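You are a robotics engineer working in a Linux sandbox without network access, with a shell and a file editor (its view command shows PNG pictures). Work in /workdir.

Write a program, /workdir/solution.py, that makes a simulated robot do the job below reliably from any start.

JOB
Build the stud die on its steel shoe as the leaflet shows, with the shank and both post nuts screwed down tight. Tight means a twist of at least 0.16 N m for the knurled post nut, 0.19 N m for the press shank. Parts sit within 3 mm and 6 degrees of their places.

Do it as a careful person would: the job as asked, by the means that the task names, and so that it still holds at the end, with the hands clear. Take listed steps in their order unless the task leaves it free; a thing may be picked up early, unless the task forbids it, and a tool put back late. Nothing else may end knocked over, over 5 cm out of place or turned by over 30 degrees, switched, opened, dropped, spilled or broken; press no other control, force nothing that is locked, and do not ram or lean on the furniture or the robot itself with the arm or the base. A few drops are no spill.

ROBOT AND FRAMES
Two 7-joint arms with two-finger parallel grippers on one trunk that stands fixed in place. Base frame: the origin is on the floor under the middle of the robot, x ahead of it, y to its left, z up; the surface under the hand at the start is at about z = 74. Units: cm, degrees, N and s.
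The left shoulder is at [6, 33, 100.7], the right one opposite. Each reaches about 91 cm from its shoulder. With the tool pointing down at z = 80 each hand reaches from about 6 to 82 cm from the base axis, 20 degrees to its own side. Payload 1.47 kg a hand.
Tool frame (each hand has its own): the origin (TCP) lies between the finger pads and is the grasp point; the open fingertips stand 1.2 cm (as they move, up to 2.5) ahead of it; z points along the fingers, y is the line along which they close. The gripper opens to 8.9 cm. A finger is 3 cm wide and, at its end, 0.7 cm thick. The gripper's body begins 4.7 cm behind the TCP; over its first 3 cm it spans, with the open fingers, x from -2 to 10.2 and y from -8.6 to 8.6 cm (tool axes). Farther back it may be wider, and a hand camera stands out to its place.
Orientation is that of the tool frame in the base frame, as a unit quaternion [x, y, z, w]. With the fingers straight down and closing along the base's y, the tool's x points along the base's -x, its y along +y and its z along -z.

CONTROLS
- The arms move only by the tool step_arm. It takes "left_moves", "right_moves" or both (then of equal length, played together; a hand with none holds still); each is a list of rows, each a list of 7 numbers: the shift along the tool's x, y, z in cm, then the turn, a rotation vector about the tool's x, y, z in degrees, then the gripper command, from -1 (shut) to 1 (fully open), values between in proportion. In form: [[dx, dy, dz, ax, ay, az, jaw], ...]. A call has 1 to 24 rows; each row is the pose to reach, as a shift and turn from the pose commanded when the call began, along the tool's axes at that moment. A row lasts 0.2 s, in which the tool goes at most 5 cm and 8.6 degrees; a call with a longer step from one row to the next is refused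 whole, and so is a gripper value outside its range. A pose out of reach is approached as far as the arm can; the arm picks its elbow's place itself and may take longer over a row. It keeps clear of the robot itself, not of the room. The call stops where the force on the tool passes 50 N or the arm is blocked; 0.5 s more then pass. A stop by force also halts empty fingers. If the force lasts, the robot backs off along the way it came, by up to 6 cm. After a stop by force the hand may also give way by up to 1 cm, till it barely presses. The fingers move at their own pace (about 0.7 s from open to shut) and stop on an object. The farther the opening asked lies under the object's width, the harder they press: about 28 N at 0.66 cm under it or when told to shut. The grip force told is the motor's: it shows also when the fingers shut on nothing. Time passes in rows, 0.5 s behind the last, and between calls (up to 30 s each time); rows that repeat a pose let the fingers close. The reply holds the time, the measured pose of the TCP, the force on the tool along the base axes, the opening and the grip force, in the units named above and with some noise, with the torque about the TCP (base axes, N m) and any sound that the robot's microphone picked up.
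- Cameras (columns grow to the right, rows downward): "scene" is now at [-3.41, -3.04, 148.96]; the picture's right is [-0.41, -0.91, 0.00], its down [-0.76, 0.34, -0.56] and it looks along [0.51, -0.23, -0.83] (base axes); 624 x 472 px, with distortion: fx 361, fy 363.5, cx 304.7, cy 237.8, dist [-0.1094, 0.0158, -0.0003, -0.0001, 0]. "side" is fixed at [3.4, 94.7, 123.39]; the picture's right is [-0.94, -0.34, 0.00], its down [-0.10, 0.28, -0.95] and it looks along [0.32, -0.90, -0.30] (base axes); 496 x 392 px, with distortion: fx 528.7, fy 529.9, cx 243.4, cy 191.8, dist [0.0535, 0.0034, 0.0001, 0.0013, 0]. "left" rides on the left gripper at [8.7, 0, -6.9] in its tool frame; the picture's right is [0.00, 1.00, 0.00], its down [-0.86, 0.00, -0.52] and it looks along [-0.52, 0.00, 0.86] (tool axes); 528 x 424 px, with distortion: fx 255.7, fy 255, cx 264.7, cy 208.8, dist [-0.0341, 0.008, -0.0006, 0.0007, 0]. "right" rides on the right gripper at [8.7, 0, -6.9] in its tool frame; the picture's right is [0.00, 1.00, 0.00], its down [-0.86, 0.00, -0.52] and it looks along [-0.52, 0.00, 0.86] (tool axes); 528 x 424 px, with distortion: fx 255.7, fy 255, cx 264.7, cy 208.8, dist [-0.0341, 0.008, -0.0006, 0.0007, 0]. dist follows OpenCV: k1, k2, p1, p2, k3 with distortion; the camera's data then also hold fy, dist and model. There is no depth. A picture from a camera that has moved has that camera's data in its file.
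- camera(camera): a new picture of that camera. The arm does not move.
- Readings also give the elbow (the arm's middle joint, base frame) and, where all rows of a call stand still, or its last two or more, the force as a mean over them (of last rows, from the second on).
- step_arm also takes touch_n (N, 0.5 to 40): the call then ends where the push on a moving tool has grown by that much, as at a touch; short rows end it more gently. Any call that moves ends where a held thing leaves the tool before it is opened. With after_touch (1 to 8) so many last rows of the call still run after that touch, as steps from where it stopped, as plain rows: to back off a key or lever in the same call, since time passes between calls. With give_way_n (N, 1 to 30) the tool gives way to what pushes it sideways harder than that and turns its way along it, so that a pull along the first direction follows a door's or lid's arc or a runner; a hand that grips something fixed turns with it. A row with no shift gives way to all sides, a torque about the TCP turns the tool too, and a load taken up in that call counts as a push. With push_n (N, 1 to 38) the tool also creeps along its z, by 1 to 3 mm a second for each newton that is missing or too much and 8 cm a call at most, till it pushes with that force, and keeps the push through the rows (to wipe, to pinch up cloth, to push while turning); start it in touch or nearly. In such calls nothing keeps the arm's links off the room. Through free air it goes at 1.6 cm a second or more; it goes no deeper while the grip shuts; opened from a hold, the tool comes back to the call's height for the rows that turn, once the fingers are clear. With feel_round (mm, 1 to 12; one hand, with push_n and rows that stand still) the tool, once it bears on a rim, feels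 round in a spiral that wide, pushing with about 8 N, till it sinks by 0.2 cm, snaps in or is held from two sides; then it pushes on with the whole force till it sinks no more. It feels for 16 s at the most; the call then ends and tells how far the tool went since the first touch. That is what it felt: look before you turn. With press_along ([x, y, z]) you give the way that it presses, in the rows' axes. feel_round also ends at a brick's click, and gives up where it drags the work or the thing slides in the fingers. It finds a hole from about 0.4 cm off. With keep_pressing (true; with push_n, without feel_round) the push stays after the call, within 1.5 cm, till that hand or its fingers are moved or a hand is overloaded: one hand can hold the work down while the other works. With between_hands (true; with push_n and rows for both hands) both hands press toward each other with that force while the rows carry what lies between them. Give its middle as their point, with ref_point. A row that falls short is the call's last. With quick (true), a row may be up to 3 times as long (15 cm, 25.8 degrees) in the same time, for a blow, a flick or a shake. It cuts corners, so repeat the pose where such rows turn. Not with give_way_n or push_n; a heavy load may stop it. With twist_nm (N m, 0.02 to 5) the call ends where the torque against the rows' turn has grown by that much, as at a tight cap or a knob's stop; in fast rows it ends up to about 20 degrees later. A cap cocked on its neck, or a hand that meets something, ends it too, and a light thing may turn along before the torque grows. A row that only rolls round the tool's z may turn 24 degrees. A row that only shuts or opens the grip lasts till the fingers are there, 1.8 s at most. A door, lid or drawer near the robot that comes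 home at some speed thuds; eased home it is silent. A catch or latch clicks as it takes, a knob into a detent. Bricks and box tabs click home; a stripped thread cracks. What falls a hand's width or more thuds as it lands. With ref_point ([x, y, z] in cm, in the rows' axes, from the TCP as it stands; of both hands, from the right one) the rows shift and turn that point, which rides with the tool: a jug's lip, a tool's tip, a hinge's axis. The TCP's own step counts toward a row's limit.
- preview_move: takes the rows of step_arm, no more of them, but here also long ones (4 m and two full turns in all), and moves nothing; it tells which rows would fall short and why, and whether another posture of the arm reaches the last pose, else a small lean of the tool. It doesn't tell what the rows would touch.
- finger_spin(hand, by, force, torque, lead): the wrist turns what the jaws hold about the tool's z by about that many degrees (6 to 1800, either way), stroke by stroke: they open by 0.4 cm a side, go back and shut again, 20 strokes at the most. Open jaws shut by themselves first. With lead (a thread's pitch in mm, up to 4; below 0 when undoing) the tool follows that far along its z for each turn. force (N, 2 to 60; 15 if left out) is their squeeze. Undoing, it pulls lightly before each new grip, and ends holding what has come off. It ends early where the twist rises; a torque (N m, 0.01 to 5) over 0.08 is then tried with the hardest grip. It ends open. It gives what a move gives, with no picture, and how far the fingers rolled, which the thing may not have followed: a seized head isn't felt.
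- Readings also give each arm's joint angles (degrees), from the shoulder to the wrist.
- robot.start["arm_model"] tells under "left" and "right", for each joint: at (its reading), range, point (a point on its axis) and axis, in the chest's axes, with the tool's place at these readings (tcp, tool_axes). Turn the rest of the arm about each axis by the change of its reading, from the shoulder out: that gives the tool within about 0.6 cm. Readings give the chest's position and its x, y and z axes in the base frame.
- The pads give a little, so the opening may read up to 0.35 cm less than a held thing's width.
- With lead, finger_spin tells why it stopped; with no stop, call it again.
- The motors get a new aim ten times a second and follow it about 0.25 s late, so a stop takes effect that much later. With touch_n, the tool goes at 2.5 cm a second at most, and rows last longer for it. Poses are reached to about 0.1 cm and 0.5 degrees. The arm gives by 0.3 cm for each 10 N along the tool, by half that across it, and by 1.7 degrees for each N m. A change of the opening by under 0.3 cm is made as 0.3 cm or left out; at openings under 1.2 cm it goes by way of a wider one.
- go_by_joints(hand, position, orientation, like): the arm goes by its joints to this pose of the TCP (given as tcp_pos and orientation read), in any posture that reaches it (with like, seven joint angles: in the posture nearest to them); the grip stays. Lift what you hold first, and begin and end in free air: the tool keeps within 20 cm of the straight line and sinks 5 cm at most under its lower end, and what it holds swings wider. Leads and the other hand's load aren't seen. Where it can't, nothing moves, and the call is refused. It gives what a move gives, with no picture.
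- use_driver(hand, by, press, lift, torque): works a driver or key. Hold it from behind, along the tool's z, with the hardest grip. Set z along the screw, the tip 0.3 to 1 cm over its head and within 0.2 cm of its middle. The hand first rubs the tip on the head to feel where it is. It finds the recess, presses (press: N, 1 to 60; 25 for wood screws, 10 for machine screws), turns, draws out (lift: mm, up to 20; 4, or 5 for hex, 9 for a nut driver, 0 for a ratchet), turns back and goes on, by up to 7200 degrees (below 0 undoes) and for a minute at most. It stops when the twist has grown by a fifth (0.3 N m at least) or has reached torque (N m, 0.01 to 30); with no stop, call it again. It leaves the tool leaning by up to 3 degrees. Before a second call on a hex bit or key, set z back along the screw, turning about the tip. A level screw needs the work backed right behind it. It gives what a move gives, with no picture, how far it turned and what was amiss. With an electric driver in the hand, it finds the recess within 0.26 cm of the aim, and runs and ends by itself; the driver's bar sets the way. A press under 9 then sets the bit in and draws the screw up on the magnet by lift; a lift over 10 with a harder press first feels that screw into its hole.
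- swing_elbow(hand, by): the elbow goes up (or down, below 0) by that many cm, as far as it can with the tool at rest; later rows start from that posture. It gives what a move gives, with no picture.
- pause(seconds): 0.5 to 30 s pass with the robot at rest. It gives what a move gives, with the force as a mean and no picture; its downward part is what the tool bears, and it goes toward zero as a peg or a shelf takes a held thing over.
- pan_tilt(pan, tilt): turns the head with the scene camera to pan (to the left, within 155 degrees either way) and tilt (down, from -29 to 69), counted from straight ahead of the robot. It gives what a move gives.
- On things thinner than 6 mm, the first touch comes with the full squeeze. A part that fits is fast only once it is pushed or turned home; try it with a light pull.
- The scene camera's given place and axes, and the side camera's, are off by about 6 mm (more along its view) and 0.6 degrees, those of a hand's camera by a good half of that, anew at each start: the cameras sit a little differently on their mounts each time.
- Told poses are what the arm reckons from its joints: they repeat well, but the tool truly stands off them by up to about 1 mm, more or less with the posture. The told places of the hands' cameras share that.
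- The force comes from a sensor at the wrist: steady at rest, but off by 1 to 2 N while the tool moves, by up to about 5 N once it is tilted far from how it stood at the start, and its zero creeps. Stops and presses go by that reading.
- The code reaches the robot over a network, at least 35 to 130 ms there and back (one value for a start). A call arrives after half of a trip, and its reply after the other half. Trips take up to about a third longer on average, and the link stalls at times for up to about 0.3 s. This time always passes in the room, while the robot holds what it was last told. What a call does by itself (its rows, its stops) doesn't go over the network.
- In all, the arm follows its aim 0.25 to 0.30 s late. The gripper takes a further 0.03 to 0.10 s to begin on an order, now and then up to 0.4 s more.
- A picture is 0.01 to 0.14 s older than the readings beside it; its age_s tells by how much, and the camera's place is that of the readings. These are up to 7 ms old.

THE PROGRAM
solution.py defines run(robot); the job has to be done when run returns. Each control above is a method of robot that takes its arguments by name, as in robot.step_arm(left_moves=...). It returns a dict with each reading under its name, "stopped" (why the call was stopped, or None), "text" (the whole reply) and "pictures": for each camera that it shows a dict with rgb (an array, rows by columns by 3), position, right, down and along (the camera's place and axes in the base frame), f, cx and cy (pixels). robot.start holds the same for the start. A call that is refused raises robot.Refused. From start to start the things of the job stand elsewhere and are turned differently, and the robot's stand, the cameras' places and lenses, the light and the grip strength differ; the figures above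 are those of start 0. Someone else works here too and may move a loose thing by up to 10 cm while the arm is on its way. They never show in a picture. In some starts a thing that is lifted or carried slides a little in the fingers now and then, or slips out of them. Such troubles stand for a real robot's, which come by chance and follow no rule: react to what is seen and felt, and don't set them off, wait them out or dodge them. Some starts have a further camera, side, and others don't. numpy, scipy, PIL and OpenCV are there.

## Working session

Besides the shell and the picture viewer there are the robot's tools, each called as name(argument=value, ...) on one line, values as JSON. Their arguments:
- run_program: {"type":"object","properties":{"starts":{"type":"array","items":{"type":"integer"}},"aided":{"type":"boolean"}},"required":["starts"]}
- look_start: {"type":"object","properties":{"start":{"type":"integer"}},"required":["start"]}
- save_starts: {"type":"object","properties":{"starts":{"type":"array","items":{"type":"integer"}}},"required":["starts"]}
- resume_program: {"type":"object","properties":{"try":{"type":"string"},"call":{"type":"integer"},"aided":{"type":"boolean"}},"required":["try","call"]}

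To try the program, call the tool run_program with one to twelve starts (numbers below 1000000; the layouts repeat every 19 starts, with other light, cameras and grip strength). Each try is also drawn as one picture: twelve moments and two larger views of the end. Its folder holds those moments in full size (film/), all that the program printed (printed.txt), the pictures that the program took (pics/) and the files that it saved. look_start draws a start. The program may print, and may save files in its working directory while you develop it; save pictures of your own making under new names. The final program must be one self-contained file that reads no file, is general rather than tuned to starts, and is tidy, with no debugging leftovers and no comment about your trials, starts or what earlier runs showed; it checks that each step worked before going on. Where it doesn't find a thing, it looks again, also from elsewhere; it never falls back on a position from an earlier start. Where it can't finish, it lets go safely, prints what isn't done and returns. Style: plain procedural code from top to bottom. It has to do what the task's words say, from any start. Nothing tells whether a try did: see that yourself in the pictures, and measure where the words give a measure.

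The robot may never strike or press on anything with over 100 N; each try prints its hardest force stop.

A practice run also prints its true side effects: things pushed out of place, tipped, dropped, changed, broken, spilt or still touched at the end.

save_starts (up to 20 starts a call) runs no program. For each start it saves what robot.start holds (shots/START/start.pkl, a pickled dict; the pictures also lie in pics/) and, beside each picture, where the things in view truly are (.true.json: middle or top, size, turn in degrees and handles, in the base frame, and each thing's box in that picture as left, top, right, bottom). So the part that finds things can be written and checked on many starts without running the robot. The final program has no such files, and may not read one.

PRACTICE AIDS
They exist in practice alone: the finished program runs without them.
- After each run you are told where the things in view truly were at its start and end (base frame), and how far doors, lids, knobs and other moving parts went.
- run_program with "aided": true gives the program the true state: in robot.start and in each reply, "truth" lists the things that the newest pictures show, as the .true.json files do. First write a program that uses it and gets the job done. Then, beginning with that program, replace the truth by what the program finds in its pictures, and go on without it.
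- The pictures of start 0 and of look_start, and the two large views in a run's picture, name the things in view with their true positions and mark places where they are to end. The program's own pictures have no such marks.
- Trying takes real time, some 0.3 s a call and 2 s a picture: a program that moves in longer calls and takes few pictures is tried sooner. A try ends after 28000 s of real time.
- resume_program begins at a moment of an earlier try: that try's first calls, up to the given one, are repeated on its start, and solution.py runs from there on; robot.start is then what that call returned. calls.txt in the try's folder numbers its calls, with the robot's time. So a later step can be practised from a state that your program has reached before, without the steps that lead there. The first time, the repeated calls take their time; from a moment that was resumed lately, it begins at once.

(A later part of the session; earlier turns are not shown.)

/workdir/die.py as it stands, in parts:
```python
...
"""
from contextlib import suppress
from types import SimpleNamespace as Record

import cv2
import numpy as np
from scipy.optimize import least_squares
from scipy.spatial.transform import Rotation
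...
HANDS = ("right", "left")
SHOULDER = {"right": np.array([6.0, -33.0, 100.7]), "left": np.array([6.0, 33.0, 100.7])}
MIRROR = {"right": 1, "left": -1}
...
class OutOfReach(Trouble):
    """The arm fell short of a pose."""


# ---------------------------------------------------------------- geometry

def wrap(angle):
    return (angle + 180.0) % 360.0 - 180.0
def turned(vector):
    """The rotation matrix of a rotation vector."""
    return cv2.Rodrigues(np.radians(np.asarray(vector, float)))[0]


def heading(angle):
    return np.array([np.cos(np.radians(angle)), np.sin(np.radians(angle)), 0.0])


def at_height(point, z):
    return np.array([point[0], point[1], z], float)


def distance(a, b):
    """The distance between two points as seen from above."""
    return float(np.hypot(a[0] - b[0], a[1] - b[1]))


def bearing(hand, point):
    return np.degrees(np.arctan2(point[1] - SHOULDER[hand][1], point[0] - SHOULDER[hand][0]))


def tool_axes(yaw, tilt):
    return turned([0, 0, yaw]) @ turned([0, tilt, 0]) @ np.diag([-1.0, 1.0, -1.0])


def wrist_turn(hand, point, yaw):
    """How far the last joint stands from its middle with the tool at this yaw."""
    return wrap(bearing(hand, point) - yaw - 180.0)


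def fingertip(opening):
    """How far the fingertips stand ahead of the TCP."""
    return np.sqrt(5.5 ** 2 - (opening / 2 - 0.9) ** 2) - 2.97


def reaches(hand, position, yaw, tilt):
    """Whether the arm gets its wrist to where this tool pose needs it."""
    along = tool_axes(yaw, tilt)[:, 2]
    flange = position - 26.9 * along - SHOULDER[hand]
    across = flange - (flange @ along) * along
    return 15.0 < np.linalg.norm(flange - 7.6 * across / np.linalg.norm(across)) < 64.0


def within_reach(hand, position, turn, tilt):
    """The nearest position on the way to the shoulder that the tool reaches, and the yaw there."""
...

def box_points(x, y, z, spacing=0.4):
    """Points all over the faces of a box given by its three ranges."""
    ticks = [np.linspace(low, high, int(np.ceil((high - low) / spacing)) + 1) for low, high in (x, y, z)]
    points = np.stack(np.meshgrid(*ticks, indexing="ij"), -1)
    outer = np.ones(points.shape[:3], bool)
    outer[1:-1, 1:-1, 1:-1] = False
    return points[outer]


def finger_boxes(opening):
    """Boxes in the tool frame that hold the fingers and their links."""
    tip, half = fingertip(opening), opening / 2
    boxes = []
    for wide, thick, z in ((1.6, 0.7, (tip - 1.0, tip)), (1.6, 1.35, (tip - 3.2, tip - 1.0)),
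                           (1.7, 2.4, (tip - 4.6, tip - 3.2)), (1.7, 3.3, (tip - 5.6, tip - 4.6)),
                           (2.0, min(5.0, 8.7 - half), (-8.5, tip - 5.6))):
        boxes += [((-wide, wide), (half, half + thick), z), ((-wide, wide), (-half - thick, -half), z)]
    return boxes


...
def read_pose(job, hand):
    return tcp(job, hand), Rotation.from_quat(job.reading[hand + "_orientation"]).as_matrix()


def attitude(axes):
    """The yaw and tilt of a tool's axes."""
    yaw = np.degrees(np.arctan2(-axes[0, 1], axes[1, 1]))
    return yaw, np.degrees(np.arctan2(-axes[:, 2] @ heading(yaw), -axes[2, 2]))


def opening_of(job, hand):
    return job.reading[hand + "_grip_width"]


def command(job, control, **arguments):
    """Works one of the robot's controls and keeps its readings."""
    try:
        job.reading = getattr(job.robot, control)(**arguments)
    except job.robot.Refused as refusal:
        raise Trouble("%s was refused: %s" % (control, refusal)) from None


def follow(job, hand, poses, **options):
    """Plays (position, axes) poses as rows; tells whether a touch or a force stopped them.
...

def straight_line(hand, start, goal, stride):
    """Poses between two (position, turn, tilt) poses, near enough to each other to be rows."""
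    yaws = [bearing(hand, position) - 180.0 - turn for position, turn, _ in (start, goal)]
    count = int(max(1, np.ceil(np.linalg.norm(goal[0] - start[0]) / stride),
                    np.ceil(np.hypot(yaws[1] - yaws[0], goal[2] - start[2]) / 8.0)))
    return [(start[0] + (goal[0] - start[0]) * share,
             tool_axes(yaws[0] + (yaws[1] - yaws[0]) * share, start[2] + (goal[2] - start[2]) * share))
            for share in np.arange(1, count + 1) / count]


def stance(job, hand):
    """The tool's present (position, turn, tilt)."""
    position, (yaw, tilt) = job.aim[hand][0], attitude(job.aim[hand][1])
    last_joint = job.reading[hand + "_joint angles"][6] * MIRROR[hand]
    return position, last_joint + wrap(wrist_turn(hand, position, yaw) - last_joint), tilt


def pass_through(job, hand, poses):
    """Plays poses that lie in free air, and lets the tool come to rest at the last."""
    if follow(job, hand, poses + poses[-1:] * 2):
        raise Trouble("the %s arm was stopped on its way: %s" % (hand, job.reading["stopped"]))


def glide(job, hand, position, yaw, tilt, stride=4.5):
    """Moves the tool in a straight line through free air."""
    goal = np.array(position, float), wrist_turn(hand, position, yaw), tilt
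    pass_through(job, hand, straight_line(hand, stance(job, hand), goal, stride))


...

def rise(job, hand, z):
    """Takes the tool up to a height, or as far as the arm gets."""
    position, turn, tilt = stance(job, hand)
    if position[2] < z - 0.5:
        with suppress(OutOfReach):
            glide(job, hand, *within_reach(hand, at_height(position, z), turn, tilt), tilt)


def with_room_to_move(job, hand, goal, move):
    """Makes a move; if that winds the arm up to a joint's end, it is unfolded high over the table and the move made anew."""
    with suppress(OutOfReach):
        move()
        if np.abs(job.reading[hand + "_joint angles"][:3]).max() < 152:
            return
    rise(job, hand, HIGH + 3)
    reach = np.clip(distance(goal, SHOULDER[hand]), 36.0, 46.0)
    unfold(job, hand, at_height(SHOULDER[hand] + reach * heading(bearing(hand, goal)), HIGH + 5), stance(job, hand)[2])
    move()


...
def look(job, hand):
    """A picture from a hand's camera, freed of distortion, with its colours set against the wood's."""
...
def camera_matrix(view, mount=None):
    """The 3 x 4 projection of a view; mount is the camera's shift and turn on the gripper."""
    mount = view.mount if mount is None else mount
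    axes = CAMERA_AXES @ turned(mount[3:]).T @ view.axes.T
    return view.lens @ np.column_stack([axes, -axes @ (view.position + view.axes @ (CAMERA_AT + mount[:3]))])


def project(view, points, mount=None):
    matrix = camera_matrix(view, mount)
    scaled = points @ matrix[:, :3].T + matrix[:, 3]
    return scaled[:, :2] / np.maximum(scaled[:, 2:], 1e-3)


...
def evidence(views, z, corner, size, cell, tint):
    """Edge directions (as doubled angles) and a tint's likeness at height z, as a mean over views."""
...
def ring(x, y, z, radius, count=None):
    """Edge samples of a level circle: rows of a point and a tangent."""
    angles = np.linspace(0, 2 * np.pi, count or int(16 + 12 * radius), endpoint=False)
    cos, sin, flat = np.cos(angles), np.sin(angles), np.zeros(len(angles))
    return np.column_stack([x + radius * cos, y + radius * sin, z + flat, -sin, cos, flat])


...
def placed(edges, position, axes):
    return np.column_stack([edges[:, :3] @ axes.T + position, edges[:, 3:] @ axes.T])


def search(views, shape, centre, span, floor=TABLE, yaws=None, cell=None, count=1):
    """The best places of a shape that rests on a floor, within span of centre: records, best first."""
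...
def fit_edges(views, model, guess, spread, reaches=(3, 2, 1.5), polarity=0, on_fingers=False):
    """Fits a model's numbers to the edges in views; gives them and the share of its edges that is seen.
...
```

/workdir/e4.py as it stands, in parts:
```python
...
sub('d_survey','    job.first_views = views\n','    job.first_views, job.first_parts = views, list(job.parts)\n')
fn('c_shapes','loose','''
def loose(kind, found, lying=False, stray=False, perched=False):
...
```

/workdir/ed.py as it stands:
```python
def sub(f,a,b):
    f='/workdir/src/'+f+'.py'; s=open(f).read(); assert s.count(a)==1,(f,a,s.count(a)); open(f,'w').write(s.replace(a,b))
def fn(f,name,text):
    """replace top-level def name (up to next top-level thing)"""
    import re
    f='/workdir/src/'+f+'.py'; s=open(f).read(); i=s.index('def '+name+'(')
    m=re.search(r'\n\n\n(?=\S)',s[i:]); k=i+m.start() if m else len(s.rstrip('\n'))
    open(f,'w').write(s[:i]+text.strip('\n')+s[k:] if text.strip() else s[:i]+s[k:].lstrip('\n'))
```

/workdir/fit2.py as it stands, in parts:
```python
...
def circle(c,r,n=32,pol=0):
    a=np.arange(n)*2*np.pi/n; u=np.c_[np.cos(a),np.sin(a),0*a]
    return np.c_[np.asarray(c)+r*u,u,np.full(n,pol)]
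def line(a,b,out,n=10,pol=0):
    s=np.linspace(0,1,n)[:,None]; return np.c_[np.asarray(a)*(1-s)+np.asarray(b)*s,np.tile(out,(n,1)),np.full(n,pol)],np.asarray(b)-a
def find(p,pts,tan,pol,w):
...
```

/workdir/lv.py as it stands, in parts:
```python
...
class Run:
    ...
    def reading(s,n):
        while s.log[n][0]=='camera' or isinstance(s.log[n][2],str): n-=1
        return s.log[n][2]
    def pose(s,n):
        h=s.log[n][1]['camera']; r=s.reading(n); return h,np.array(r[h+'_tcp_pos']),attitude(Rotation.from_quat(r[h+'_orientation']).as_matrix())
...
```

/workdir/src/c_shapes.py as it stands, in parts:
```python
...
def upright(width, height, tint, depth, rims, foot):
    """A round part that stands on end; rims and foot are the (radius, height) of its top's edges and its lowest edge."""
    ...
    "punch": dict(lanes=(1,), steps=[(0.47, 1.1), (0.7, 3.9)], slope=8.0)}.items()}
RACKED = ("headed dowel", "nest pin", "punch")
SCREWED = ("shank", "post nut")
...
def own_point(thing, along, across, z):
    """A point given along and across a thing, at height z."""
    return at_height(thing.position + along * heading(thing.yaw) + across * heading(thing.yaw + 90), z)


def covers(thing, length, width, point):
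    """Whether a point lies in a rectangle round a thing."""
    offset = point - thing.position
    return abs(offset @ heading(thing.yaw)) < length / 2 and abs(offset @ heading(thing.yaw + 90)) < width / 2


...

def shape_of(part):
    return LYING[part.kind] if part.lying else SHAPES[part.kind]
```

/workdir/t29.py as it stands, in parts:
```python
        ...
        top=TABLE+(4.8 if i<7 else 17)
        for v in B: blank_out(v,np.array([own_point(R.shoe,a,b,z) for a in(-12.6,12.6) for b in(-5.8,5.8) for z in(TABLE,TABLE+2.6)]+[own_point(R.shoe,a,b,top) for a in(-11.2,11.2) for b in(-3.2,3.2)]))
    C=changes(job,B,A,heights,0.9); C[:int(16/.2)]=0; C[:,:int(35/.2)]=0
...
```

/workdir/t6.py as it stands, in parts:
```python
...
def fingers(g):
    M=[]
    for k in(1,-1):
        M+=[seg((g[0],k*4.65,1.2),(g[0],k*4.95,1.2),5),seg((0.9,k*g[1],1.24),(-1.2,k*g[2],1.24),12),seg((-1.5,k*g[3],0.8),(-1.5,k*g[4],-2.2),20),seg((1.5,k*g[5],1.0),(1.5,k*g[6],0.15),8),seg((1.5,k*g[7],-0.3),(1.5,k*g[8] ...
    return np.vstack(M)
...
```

```bash
cd /workdir && rm -rf tmp/src021 && cp -r src tmp/src021 && cat > e5.py <<'E'
from ed import *
# ---------------- base
sub('a_base','''SHOULDER = {"right"''','''CHEST = np.array([0.0, 0.0, 100.7])
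SHOULDER = {"right"''')
sub('a_base','''    """The arm fell short of a pose."""
''','''    """The arm fell short of a pose."""


class Hopeless(Exception):
    """The job cannot be finished."""
''')
sub('a_base','''def box_points(''','''def arm_at(model, angles):
    """The tool's position and axes, and the joints' points and axes, at these joint angles."""
    turn, shift, points, axes = np.eye(3), CHEST, [], []
    for point, axis, change in zip(model["point"], model["axis"], angles - model["at"]):
        points.append(turn @ point + shift)
        axes.append(turn @ axis)
        step = turned(change * axes[-1])
        turn, shift = step @ turn, step @ (shift - points[-1]) + points[-1]
    return turn @ model["tcp"] + shift, turn @ np.transpose(model["tool_axes"]), np.array(points), np.array(axes)


def box_points(''')
fn('a_base','straight_line','''
def stances_between(hand, start, goal, stride):
    """Stances, each a (position, turn, tilt), on the line from one to another and near enough together to be rows."""
    yaws = [bearing(hand, position) - 180.0 - turn for position, turn, _ in (start, goal)]
    count = int(max(1, np.ceil(np.linalg.norm(goal[0] - start[0]) / stride),
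                    np.ceil(np.hypot(yaws[1] - yaws[0], goal[2] - start[2]) / 8.0)))
    return [(position, bearing(hand, position) - 180.0 - yaw, tilt) for position, yaw, tilt in
            zip(*(np.linspace(first, last, count + 1)[1:] for first, last in ((start[0], goal[0]), yaws, (start[2], goal[2]))))]


def pose_of(hand, position, turn, tilt):
    return position, tool_axes(bearing(hand, position) - 180.0 - turn, tilt)


def poses_through(hand, corners, stride=4.8):
    """The (position, axes) poses along straight lines from stance to stance."""
    return [pose_of(hand, *between) for first, second in zip(corners, corners[1:])
            for between in stances_between(hand, first, second, stride)]


def straight_path(job, hand, position, yaw, tilt, stride=4.5):
    return poses_through(hand, [stance(job, hand), (np.array(position, float), wrist_turn(hand, position, yaw), tilt)], stride)
''')
fn('a_base','glide','''
def glide(job, hand, position, yaw, tilt, stride=4.5):
    """Moves the tool in a straight line through free air."""
    pass_through(job, hand, straight_path(job, hand, position, yaw, tilt, stride))
''')
fn('a_base','unfold','''
def unfold(job, hand, position, turn, tilt):
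    """Goes by the joints to a stance in free air, or as near as it can be reached, with the elbow above the arm's line."""
    position, yaw = within_reach(hand, position, turn, tilt)
    wrist = position - 26.9 * tool_axes(yaw, tilt)[:, 2]
    command(job, "go_by_joints", hand=hand, position=position.tolist(),
            orientation=Rotation.from_matrix(tool_axes(yaw, tilt)).as_quat().tolist(),
            like=[float(MIRROR[hand] * bearing(hand, wrist)), -10, 0, 115, 0, 65, float(MIRROR[hand] * turn)])
    job.aim[hand] = read_pose(job, hand)
''')
fn('a_base','rise','''
def rise(job, hand, z):
    """Takes the tool up to a height, or as far as the arm gets; it draws back only where the reach asks for that."""
    position, turn, tilt = stance(job, hand)
    if position[2] < z - 0.5:
        heights = np.linspace(position[2], z, int((z - position[2]) / 4.0) + 2)[1:]
        corners = [(within_reach(hand, at_height(position, height), turn, tilt)[0], turn, tilt) for height in heights]
        with suppress(OutOfReach):
            pass_through(job, hand, poses_through(hand, [(position, turn, tilt)] + corners))
''')
fn('a_base','with_room_to_move','''
def winds_up(job, hand, poses):
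    """Whether following these poses would twist the arm toward a joint's end or swing its elbow toward the wall."""
    angles = np.array(job.reading[hand + "_joint angles"], float)
    for position, axes in poses:
        for _ in range(3):
            now, now_axes, points, joint_axes = arm_at(job.robot.start["arm_model"][hand], angles)
            error = np.concatenate([(position - now) / 100, Rotation.from_matrix(axes @ now_axes.T).as_rotvec()])
            rates = np.vstack([np.cross(joint_axes, (now - points) / 100).T, joint_axes.T])
            angles = angles + np.degrees(rates.T @ np.linalg.solve(rates @ rates.T + 1e-6 * np.eye(6), error))
        if (np.abs(angles[::2]) > (150, 150, 150, 173)).any() or points[3, 1] < job.wall + 15.0:
            return True
    return abs(angles[2]) > (115 if job.held else 65)


def travel(job, hand, position, yaw, tilt, path):
    """Takes the tool to a pose along a kind of path; where that would wind the arm up, it goes by the joints, high up."""
    poses = path(job, hand, position, yaw, tilt)
    if not winds_up(job, hand, poses):
        with suppress(OutOfReach):
            pass_through(job, hand, poses)
            return
    print("  unfold", hand, job.reading[hand + "_joint angles"], np.round(position), round(yaw), tilt)  # DEV
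    rise(job, hand, HIGH + 3)
    with suppress(Trouble):
        unfold(job, hand, at_height(position, HIGH + 5), wrist_turn(hand, position, yaw), tilt)
    pass_through(job, hand, path(job, hand, position, yaw, tilt))
''')
sub('a_base','''def finger_boxes(opening):''','''def box_round(shape, margin=0.0, spacing=99.0):
    """Points on the box that holds a shape which stands at the origin; by default just its corners."""
    x, y = shape.length / 2 + margin, shape.width / 2 + margin
    return box_points((-x, x), (-y, y), (0, shape.height + margin), spacing)


def finger_boxes(opening):''')
# ---------------- shapes
sub('c_shapes','''RACKED = (''','''INVERTED = {
    "bronze pilot": upright(4.3, 3.2, "gold", 1.6, [(2.08, 3.2)], (1.9, 0.05)),
    "anvil": upright(2.4, 2.6, "steel", 1.0, [(1.15, 2.6), (0.3, 2.6)], (1.2, 0.05)),
    "shank": upright(2.5, 4.15, "steel", 1.6, [(1.2, 4.15), (0.5, 4.15)], (1.25, 0.05)),
    "nest pin": upright(1.2, 3.4, "steel", 1.1, [(0.55, 3.4)], (0.6, 0.3)),
    "headed dowel": upright(1.0, 4.2, "gold", 1.2, [(0.45, 4.2)], (0.8, 0.05)),
    "punch": upright(1.4, 4.9, "dark", 1.8, [(0.45, 4.9)], (1.08, 0.05)),
}
POSTURES = {"standing": SHAPES, "inverted": INVERTED, "lying": LYING}
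HEADED = ("headed dowel", "punch")
RACKED = (''')
fn('c_shapes','loose','''
def loose(kind, found, posture="standing", **states):
    """The record of a part that was found, or put, in a posture.

    looks is its shape as it is seen, and shape as it is gripped. A stray part has been moved, a perched one is stuck
    above its seat, and an askew one is in no sure posture. An unsettled one needs another look, and one that is not
    read may have its top and foot the other way round.
    """
    lying, inverted = posture == "lying", posture == "inverted"
    part = Record(kind=kind, position=found.position, yaw=found.yaw, score=found.score, lying=lying, inverted=inverted,
                  looks=POSTURES[posture][kind], shape=INVERTED[kind] if inverted else SHAPES[kind], turn=180.0 * inverted,
                  stray=False, perched=False, askew=False, unsettled=False, read=not lying or kind in HEADED)
    vars(part).update(states, origin=part)
    return part
''')
fn('c_shapes','shape_of','''
def variant(part, **changes):
    """A part's record with some changes, which still has that part as its origin."""
    return Record(**{**vars(part), **changes})
''')
E
python e5.py && cat > src/d_survey.py <<'E'
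# ------------------------------------------------------- the room and its map

WORK_AREA = (26, 54)
MAP_CELL = 0.2
MAP_SIZE = (550, 800)
MARGINS = ((1.6, 0.0), (1.0, 0.3), (0.6, 0.8), (0.2, 2.5))


def map_cells(job, points):
    """The (column, row) of points in the height map."""
    cells = np.round((np.asarray(points)[..., :2] - job.corner) / MAP_CELL).astype(np.int32)
    return np.clip(cells, 0, np.array(MAP_SIZE, np.int32) - 1)


def map_places(job):
    """The x and y of all cells of the height map."""
    return np.meshgrid(*(job.corner[axis] + MAP_CELL * np.arange(MAP_SIZE[axis]) for axis in (0, 1)))


def paint(job, heights, thing, length, width, top):
    """Raises the map to top over a rectangle round a thing, or over a disc if width is None."""
    if width is None:
        border = ring(0, 0, 0, length / 2)[:, :2]
    else:
        border = np.array([[1, 1], [1, -1], [-1, -1], [-1, 1]]) * [length / 2, width / 2]
    mask = np.zeros(heights.shape, np.uint8)
    cv2.fillConvexPoly(mask, map_cells(job, [own_point(thing, x, y, 0) for x, y in border]), 1)
    heights[mask > 0] = np.maximum(heights[mask > 0], top)


def all_parts(job):
    return job.parts + [seat.part for seat in job.seats if seat.part]


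def height_map(job, parts, ground=TABLE):
    """The heights of the ground, the shoe, the rack and these parts."""
    heights = np.full(MAP_SIZE[::-1], ground, np.float32)
    paint(job, heights, job.shoe, 24.8, 11.2, TABLE + 2.5)
    paint(job, heights, job.rack, 17.5, 8.0, TABLE + RACK.height)
    for part in parts:
        looks = part.looks
        paint(job, heights, part, looks.length, None if looks.round else looks.width, part.position[2] + looks.height)
        if part.kind == "punch plate":
            paint(job, heights, part, 1.0, None, part.position[2] + STUD_TOP)
    return heights


def surfaces(job):
    """The heights of all that is flat enough for a fallen part to rest on."""
    return height_map(job, [part for part in all_parts(job) if not SHAPES[part.kind].round])


def chart_room(job, views):
    """Maps the table's edges, the wall, the leaflet and whatever else is not part of the job."""
    wood = evidence(views, TABLE, job.corner, MAP_SIZE, MAP_CELL, "wood")[..., 2]
    x, y = map_places(job)
    bare = cv2.erode((wood > 0.7).astype(np.uint8), np.ones((11, 11))) > 0
    job.front, job.wall = np.percentile(x[bare], 0.2) - 1.0, np.percentile(y[bare], 0.2) - 2.0
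    known = cv2.dilate(height_map(job, job.parts, 0), np.ones((15, 15))) > 0
    other = cv2.morphologyEx(((wood < 0.3) & ~known).astype(np.uint8), cv2.MORPH_OPEN, np.ones((5, 5))) > 0
    job.ground = np.where(other & (x > job.front + 2.0), TABLE + 5.0, TABLE).astype(np.float32)
    job.ground[y < job.wall] = TABLE + 100.0
    if job.leaflet:
        offsets = np.dstack([x, y]) - job.leaflet.position[:2]
        along, behind = offsets @ heading(job.leaflet.yaw)[:2], offsets @ heading(job.leaflet.yaw + 90)[:2]
        under = (np.abs(along) < 21.3) & (behind > 0) & (behind < 24)
        job.ground[under] = TABLE + np.minimum(0.8 + 1.8 * behind[under], 27.0)


def obstacles(job, without=None):
    """Height maps of all that is in the way, one for each margin, widened by it."""
    heights = height_map(job, [part for part in all_parts(job) if not without or part is not without.origin], job.ground)
    kernels = [cv2.getStructuringElement(cv2.MORPH_ELLIPSE, (2 * round(margin / MAP_CELL) + 1,) * 2) for margin, _ in MARGINS]
    return [cv2.dilate(heights, kernel) for kernel in kernels]


def gripper_points(opening, solid=False):
    """Points all over the gripper, its camera and the wrist, in the tool frame; solid fills the gap between the fingers."""
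    boxes = finger_boxes(opening) + [((-2.1, 2.75), (-5.6, 5.6), (-8.7, -4.42)), ((-3.3, 3.3), (-5.6, 5.6), (-12.0, -8.7)),
                                     ((-5.6, -2.1), (-2.2, 2.2), (-11.0, -7.5)), ((7.4, 11.1), (-2.2, 2.2), (-10.0, -6.1)),
                                     ((3.3, 11.1), (-2.2, 2.2), (-12.0, -9.7))]
    if solid:
        boxes.append(((-1.6, 1.6), (-opening / 2, opening / 2), (fingertip(opening),) * 2))
    return np.vstack([box_points(*box, 0.5) for box in boxes] + [box_points((-5, 5), (-5, 5), (-32, -12), 1.5)])


def crowding(job, maps, points, position, axes):
    """What it costs to have the tool's points at this pose: 0 with room to spare, infinite where they hit."""
    world = points @ axes.T + position
    column, row = map_cells(job, world).T
    low = world[world[:, 2] < TABLE + POST_TOP + 0.08]
    radius = np.where(low[:, 2] > TABLE + POST_TOP - 1.05, 0.5, 0.8)
    gap = min(np.min(np.linalg.norm(low[:, :2] - own_point(job.shoe, along, 0, 0)[:2], axis=1) - radius, initial=9.0)
              for along in (8.8, -8.8))
    for heights, (margin, cost) in zip(maps, MARGINS):
        if gap > margin and (world[:, 2] > heights[row, column] + 0.08).all():
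            return cost + 3.0 * max(1.2 - gap, 0.0)
    return np.inf


def airspace(job, hand):
    """A function that tells how high the TCP has to be at a stance for the hand and its load to clear everything."""
    heights = np.maximum(obstacles(job)[0], TABLE + 4.8)
    for along in (8.8, -8.8):
        paint(job, heights, Record(position=own_point(job.shoe, along, 0, 0), yaw=0), 4.8, None, TABLE + POST_TOP)
    points = [gripper_points(opening, True) for opening in (opening_of(job, hand), job.opening[hand])]
    if job.held:
        points.append((box_round(job.held.part.shape, 0, 0.8) - 0.8 * UP) @ tool_axes(0, job.held.lean) + job.held.offset)
    points = np.vstack(points)

    def clear_height(position, turn, tilt):
        offsets = points @ pose_of(hand, position, turn, tilt)[1].T
        column, row = map_cells(job, offsets + position).T
        return (heights[row, column] - offsets[:, 2]).max() + 0.6

    return clear_height


def path_over(job, hand, position, yaw, tilt):
    """Poses that take the tool over everything in the way; a load is carried no higher than is needed.

    Next to the wall, the tool does its turning before it sets out or once it has arrived.
    """
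    start, goal = stance(job, hand), (np.array(position, float), wrist_turn(hand, position, yaw), tilt)
    clear_height, routes = airspace(job, hand), []
    for corners in ([start, goal], [start, (start[0], *goal[1:]), goal], [start, (goal[0], *start[1:]), goal]):
        route = [start] + [each for pair in zip(corners, corners[1:]) for each in stances_between(hand, *pair, 3.0)]
        routes.append((route, np.array([clear_height(*each) for each in route])))
        if routes[-1][1].max() < HIGH + 3:
            break
    route, needs = min(routes, key=lambda option: (option[1] > HIGH + 3).sum())
    needs = np.minimum(maximum_filter1d(needs, 3), HIGH + 3)
    if not job.held:
        needs = np.maximum(needs, [place[2] for place, _, _ in route])
    needs[[0, -1]] = np.maximum(needs[[0, -1]], [start[0][2], goal[0][2]])
    steps = np.arange(len(route))
    heights = (needs - 3.0 * np.abs(steps[:, None] - steps)).max(1)
    above = [(within_reach(hand, at_height(place, z), turn, lean)[0], turn, lean) for (place, turn, lean), z in zip(route, heights)]
    return poses_through(hand, [start, above[0], *above, above[-1], goal])


# -------------------------------------------------------------- the survey

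def park(job, hand):
    """Takes an empty hand up and out of the other one's way."""
    rise(job, hand, HIGH)
    rest = np.array([30.0, job.shoe.position[1] - 33.0 if hand == "right" else 52.0, HIGH + 3])
    travel(job, hand, rest, bearing(hand, rest) - 180.0, 0, straight_path)


def call_on(job, hand):
    """Makes this the working hand."""
    if job.working != hand:
        park(job, job.working)
        job.working = hand


def look_from(job, hand, position, turn, tilt, path):
    """A picture with the fingers wide open, from a stance or as near to it as the arm reaches."""
    call_on(job, hand)
    rise(job, hand, HIGH if path is straight_path else min(position[2], TABLE + POST_TOP + 4.0))
    job.opening[hand] = OPEN
    travel(job, hand, *within_reach(hand, position, turn, tilt), tilt, path)
    view = look(job, hand)
    view.stance = position, turn, tilt, path
    return view


def look_down(job, hand, spot, z=HIGH):
    """A picture of the table round a spot, from above everything that stands on it."""
    return look_from(job, hand, at_height(spot, z) - 6.0 * heading(bearing(hand, spot)), 0, 20, straight_path)


def look_round(job, hand, position):
    """Three pictures from all round a position of the tool, or from as far above it as is needed."""
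    position = np.maximum(position, [-np.inf, job.wall + 15.0, 0])
    turns = (-110, 0, 110) if job.working != hand or stance(job, hand)[1] < 0 else (110, 0, -110)
    clear_height = airspace(job, hand)
    z = np.clip(max(clear_height(position, turn, 0) for turn in turns) + 1.5, position[2], HIGH + 3)
    return [look_from(job, hand, at_height(position, z), turn, 0, path_over) for turn in turns]


def find_shoe(job):
    for hand in HANDS:
        position, axes = job.aim[hand]
        follow(job, hand, straight_path(job, hand, at_height(position, 114.0), *attitude(axes)))
    unfold(job, "left", (30.0, 52.0, 112.0), 0, 0)
    unfold(job, "right", (44.0, -20.0, 112.0), 0, 20)
    for spot in ((52, -18), (40, -18), (66, -18), (52, -38), (52, 8)):
        shoe = search([look_down(job, "right", spot, 112.0)], SHOE, spot, (28, 36), yaws=np.arange(0, 180, 2.5))[0]
        if shoe.score > 0.58:
            return shoe
    raise Hopeless("the shoe was not found")


def calibrate(job, hand):
    """Finds how the camera sits on the gripper, from its fingers and from the shoe seen all round."""
    def model(numbers, view):
        pockets = placed(POCKETS, numbers[6:9], turned([numbers[9], numbers[10], 0]) @ turned([0, 0, numbers[11]]))
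        return np.vstack([pockets, placed(FINGER_EDGES, view.position, view.axes)]), numbers[:6]

    call_on(job, hand)
    spread = [0.25, 0.25, 0.35, 0.3, 0.3, 0.3, 0.5, 0.5, 0.1, 0.2, 0.2, 1.0]
    for turns, needed in (((135, 45, -45, -135), 0.75), ((-110, -20, 70, 145), 0.65), ((120, 30, -60, -145), 0.55)):
        travel(job, hand, *within_reach(hand, at_height(job.shoe.position, HIGH), turns[0], 0), 0, straight_path)
        views = []
        for turn, z in zip(turns, (TABLE + 20, TABLE + 26) * 2):
            glide(job, hand, *within_reach(hand, at_height(job.shoe.position, z), turn, 0), 0)
            views.append(look(job, hand))
        fits = [fit_edges(views, model, [0, 0, depth, 0, 0, 0, *job.shoe.position, 0, 0, job.shoe.yaw], spread,
                          (16, 11, 7, 5, 3, 2, 1.5), -1, True) for depth in (-0.5, 0.0, 0.5)]
        numbers, support = max(fits, key=lambda fit: fit[1])
        print("cal", hand, np.round(numbers, 2), round(support, 2))  # DEV
        if support > needed:
            job.mount[hand][:] = numbers[:6]
            job.shoe_for[hand] = Record(position=at_height(numbers[6:8], TABLE), yaw=numbers[11])
            return
    raise Hopeless("the %s camera could not be calibrated" % hand)


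def sweep(job, hand):
    """Pictures of this hand's side of the table."""
    return [look_down(job, hand, job.shoe.position[:2] + (x, -MIRROR[hand] * y))
            for x, y in ((-8, 10), (10, 10), (12, 36), (-8, 36))]


def blank_leaflet(job, views):
    """Leaves the leaflet, with its drawings of the parts, out of the views."""
    if job.leaflet:
        blank_out(views, np.array([own_point(job.leaflet, along, 0.5 * up, TABLE + 0.866 * up)
                                   for along in np.linspace(-21.2, 21.2, 15) for up in np.linspace(0, 30, 11)]))


def missing(job):
    """The kinds of which a part is neither fitted nor known to be anywhere."""
    return [kind for kind in SHAPES
            if sum(seat.kind == kind for seat in job.seats) > sum(part.kind == kind for part in all_parts(job))]


def laid_out(job, views, kind):
    """Yields what looks like a part of a kind as the parts are laid out, best first, where nothing else is."""
    posture = "lying" if kind == "shank" else "standing"
    area = (job.rack.position, 8, TABLE + 0.3) if kind in RACKED else (job.middle, WORK_AREA, TABLE)
    for found in search(views, POSTURES[posture][kind], *area, count=60):
        taken = [(job.shoe, 25.5, 12.0)] + [(job.rack, 18.0, 8.5)] * (kind not in RACKED)
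        taken += [(part, part.looks.length + 1.5, part.looks.width + 1.5) for part in job.parts]
        if found.score > 0.45 and not any(covers(*place, found.position) for place in taken):
            yield loose(kind, found, posture)


def survey(job, views):
    """Finds the leaflet, the rack and the parts, and maps the room."""
    job.corner, job.middle, job.table_views = job.shoe.position[:2] - (55, 75), job.shoe.position + [3, 0, 0], views
    leaflet = search(views, LEAFLET, job.shoe.position + [17, 0, 0], (14, 24))[0]
    job.leaflet = leaflet if leaflet.score > 0.6 else None
    blank_leaflet(job, views)
    job.rack = search(views, RACK, job.middle, WORK_AREA)[0]
    for kind in SHAPES:
        for part in laid_out(job, views, kind):
            if kind in missing(job):
                job.parts.append(part)
    print("survey", [(p.kind.split()[-1], int(100 * p.score)) for p in job.parts])  # DEV
    chart_room(job, views)


# ------------------------------------------- parts that were moved or have fallen

def new_edges(view, old):
    """For each pixel, how many edges near it an older view from about the same pose had not, and its weight."""
    plane = np.array([[1, 0, 0], [0, 1, 0], [0, 0, TABLE + 2.0], [0, 0, 1]])
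    before = cv2.warpPerspective(old.layers, camera_matrix(old) @ plane @ np.linalg.inv(camera_matrix(view) @ plane),
                                 view.free.shape[::-1], flags=cv2.INTER_LINEAR | cv2.WARP_INVERSE_MAP)
    now, then = (np.sqrt(sum((cv2.Sobel(layers[..., :3], -1, *order, scale=1 / 8) ** 2).sum(2) for order in ((1, 0), (0, 1))))
                 for layers in (view.layers, before))
    weight = cv2.erode(np.minimum(view.layers[..., 3], before[..., 3]), np.ones((5, 5)))
    fresh = np.clip((now - 1.3 * cv2.dilate(then, np.ones((3, 3))) - 0.01) / 0.03, 0, 1)
    return cv2.GaussianBlur(np.dstack([fresh * weight, weight]), (0, 0), 3.0)


def novelty(job, views, old_views):
    """A map of how much has newly appeared just over the surfaces, as a mean over views."""
    points, total = np.dstack([*map_places(job), surfaces(job) + 0.9]), np.zeros((*MAP_SIZE[::-1], 2), np.float32)
    for view, old in zip(views, old_views):
        pixels = project(view, points.reshape(-1, 3)).reshape(total.shape).astype(np.float32)
        total += cv2.remap(new_edges(view, old), pixels, None, cv2.INTER_LINEAR)
    return cv2.GaussianBlur(total[..., 0] / (total[..., 1] + 0.1), (0, 0), 3.5)


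def newest_places(job, news):
    """The peaks of a novelty map that lie on the table and within reach: (position, strength), strongest first."""
    x, y = map_places(job)
    near = np.minimum(*(np.hypot(x - shoulder[0], y - shoulder[1]) for shoulder in SHOULDER.values())) < 80.0
    news, places = news * (near & (x > job.front) & (y > job.wall)), []
    for _ in range(3 + len(missing(job))):
        row, column = np.unravel_index(news.argmax(), news.shape)
        places.append((np.array([x[row, column], y[row, column], TABLE]), news[row, column]))
        cv2.circle(news, (int(column), int(row)), int(3.5 / MAP_CELL), 0.0, -1)
    return places


def fit_standing(views, part):
    """Refines the place and height of a part that stands; gives the share of its edges that is seen."""
    def model(numbers, _):
        return placed(part.looks.edges, numbers[:3], turned([0, 0, numbers[3]])), None

    numbers, support = fit_edges(views, model, [*part.position, part.yaw], [0.1, 0.1, 0.2, 1.0])
    part.position, part.yaw = numbers[:3], numbers[3]
    return support


def appraise(job, views, kinds, place):
    """The part of one of these kinds, in any posture near a place, that the views show best."""
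    heights, finds = surfaces(job), []
    column, row = map_cells(job, place)
    levels = np.unique(heights[max(row - 10, 0):row + 11, max(column - 10, 0):column + 11])
    for kind in kinds:
        span = 1.0 + 0.45 * max(SHAPES[kind].length, SHAPES[kind].height)
        for posture, shapes in POSTURES.items():
            offsets = (-0.5, 0, 0.5, 1.0) if posture == "lying" else (-1.5, -1.2, -0.6, 0, 0.6)
            for floor in {level + offset for level in levels for offset in offsets if level + offset >= TABLE}:
                if kind in shapes:
                    finds += [loose(kind, found, posture, stray=True) for found in search(views, shapes[kind], place, span, floor, count=3)]
    finds = [part for part in finds if all(np.linalg.norm(other.position - part.position) > 1.0 for other in all_parts(job))]
    part = max(finds, key=lambda part: part.score)
    column, row = map_cells(job, part.position)
    floor, level = part.position[2], heights[row, column]
    if part.lying:
        support = 0  # DEV
        part.askew = part.score < 0.4 or abs(floor - level) > 0.1
    else:
        support = fit_standing(views, part)
        part.askew = part.score < 0.5 or support < 0.42 or abs(part.position[2] - floor) > 0.35
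        part.position = at_height(part.position, floor)
    print("  appraise", part.kind, "lying" if part.lying else "inverted" if part.inverted else "standing", "askew" * part.askew, np.round(part.position, 2), round(part.yaw), round(part.score, 2), round(support, 2), [round(max([p.score for p in finds if (p.lying, p.inverted) == key], default=0), 2) for key in ((0, 0), (0, 1), (1, 0))])  # DEV
    return part


def identify(job, kinds, place):
    """Looks at a place from all round for a part of one of these kinds. After letdowns there, no posture counts as sure."""
    hand = min(HANDS, key=lambda hand: distance(place, SHOULDER[hand]) + 15.0 * (hand == "left"))
    column, row = map_cells(job, place)
    views = look_round(job, hand, at_height(place, surfaces(job)[row, column] + 12.0))
    blank_leaflet(job, views)
    views[-1].tag = "identify", kinds, place  # DEV
    part = appraise(job, views, kinds, place)
    part.sure = not part.askew
    part.askew |= sum(distance(letdown, part.position) < 1.5 for letdown in job.letdowns) > 1
    return part


def hunt(job, views, newest):
    """Looks closely at the places where missing parts may be, likeliest first, and lists what is there."""
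    leads = [lead for lead in newest if lead[1] > 0.3]
    leads += [(job.last_seen[kind], 0.0) for kind in missing(job) if kind in job.last_seen]
    leads += [(part.position, 0.0) for kind in missing(job) for part in islice(laid_out(job, views, kind), 1) if part.score > 0.55]
    leads += [lead for lead in newest if 0.12 < lead[1] <= 0.3]
    print("  leads", missing(job), [(np.round(p[:2], 1).tolist(), round(float(s), 2)) for p, s in leads])  # DEV
    doubtful, visited = [], []
    for place, strength in leads:
        if missing(job) and all(distance(place, other) > 1.0 for other in visited):
            part = identify(job, missing(job), place)
            visited.append(place)
            if part.sure:
                job.parts.append(part)
            elif strength > 0.12:
                letdowns = sum(distance(letdown, part.position) < 1.5 for letdown in job.letdowns)
                doubtful.append((strength + part.score - 0.08 * letdowns, part))
    for merit, part in sorted(doubtful, key=lambda find: -find[0]):
        if merit > 0.5 and part.kind in missing(job):
            job.parts.append(part)


def survey_again(job, shift=(0, 0, 0)):
    """Takes the earlier pictures anew, strikes off the parts that are gone, and hunts for them where things have appeared."""
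    die_views = [look_from(job, view.hand, *view.stance) for view in job.die_views]
    views = [look_from(job, view.hand, view.stance[0] + shift, *view.stance[1:]) for view in job.table_views]
    blank_leaflet(job, views + die_views)
    print("  again", [(p.kind.split()[-1], int(100 * p.score), int(100 * search(views, p.looks, p.position, 0.4, p.position[2], [p.yaw])[0].score)) for p in job.parts])  # DEV
    for part in job.parts:
        score = search(views, part.looks, part.position, 0.4, part.position[2], [part.yaw])[0].score
        if part.stray or score < part.score - 0.15 and not any(shift):
            strike_off(job, part)
    for part in job.parts if any(shift) else ():
        blank_out(views, box_round(part.looks, 0.4) @ turned([0, 0, part.yaw]).T + part.position)
    die = np.vstack([box_points((-13.5, 13.5), (-6.5, 6.5), (0, 2.6), 99), box_points((-11, 11), (-3, 3), (0, 17), 99)])
    blank_out(views, die @ turned([0, 0, job.shoe.yaw]).T + job.shoe.position)
    news = np.maximum(novelty(job, views, job.table_views), novelty(job, die_views, job.die_views))
    hunt(job, views, newest_places(job, news))


def strike_off(job, part):
    job.parts = [other for other in job.parts if other is not part.origin]
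    job.last_seen[part.kind] = part.position

E
python - <<'E'
import sys; sys.path.insert(0,'/workdir')
from ed import *
fn('b_see','blank_out','''
def blank_out(views, points):
    """Has views disregard what lies behind the convex hull of some points."""
    for view in views:
        ahead = points[points @ camera_matrix(view)[2, :3] + camera_matrix(view)[2, 3] > 1.0]
        if len(ahead):
            cv2.fillConvexPoly(view.free, cv2.convexHull(project(view, ahead).astype(np.int32)), 0)
            view.layers[..., 3] *= view.free
''')
sub('a_base','''from contextlib import suppress
''','''from contextlib import suppress
from itertools import islice
''')
sub('a_base','''from scipy.optimize''','''from scipy.ndimage import maximum_filter1d
from scipy.optimize''')
E
```

```text
(no output)
```

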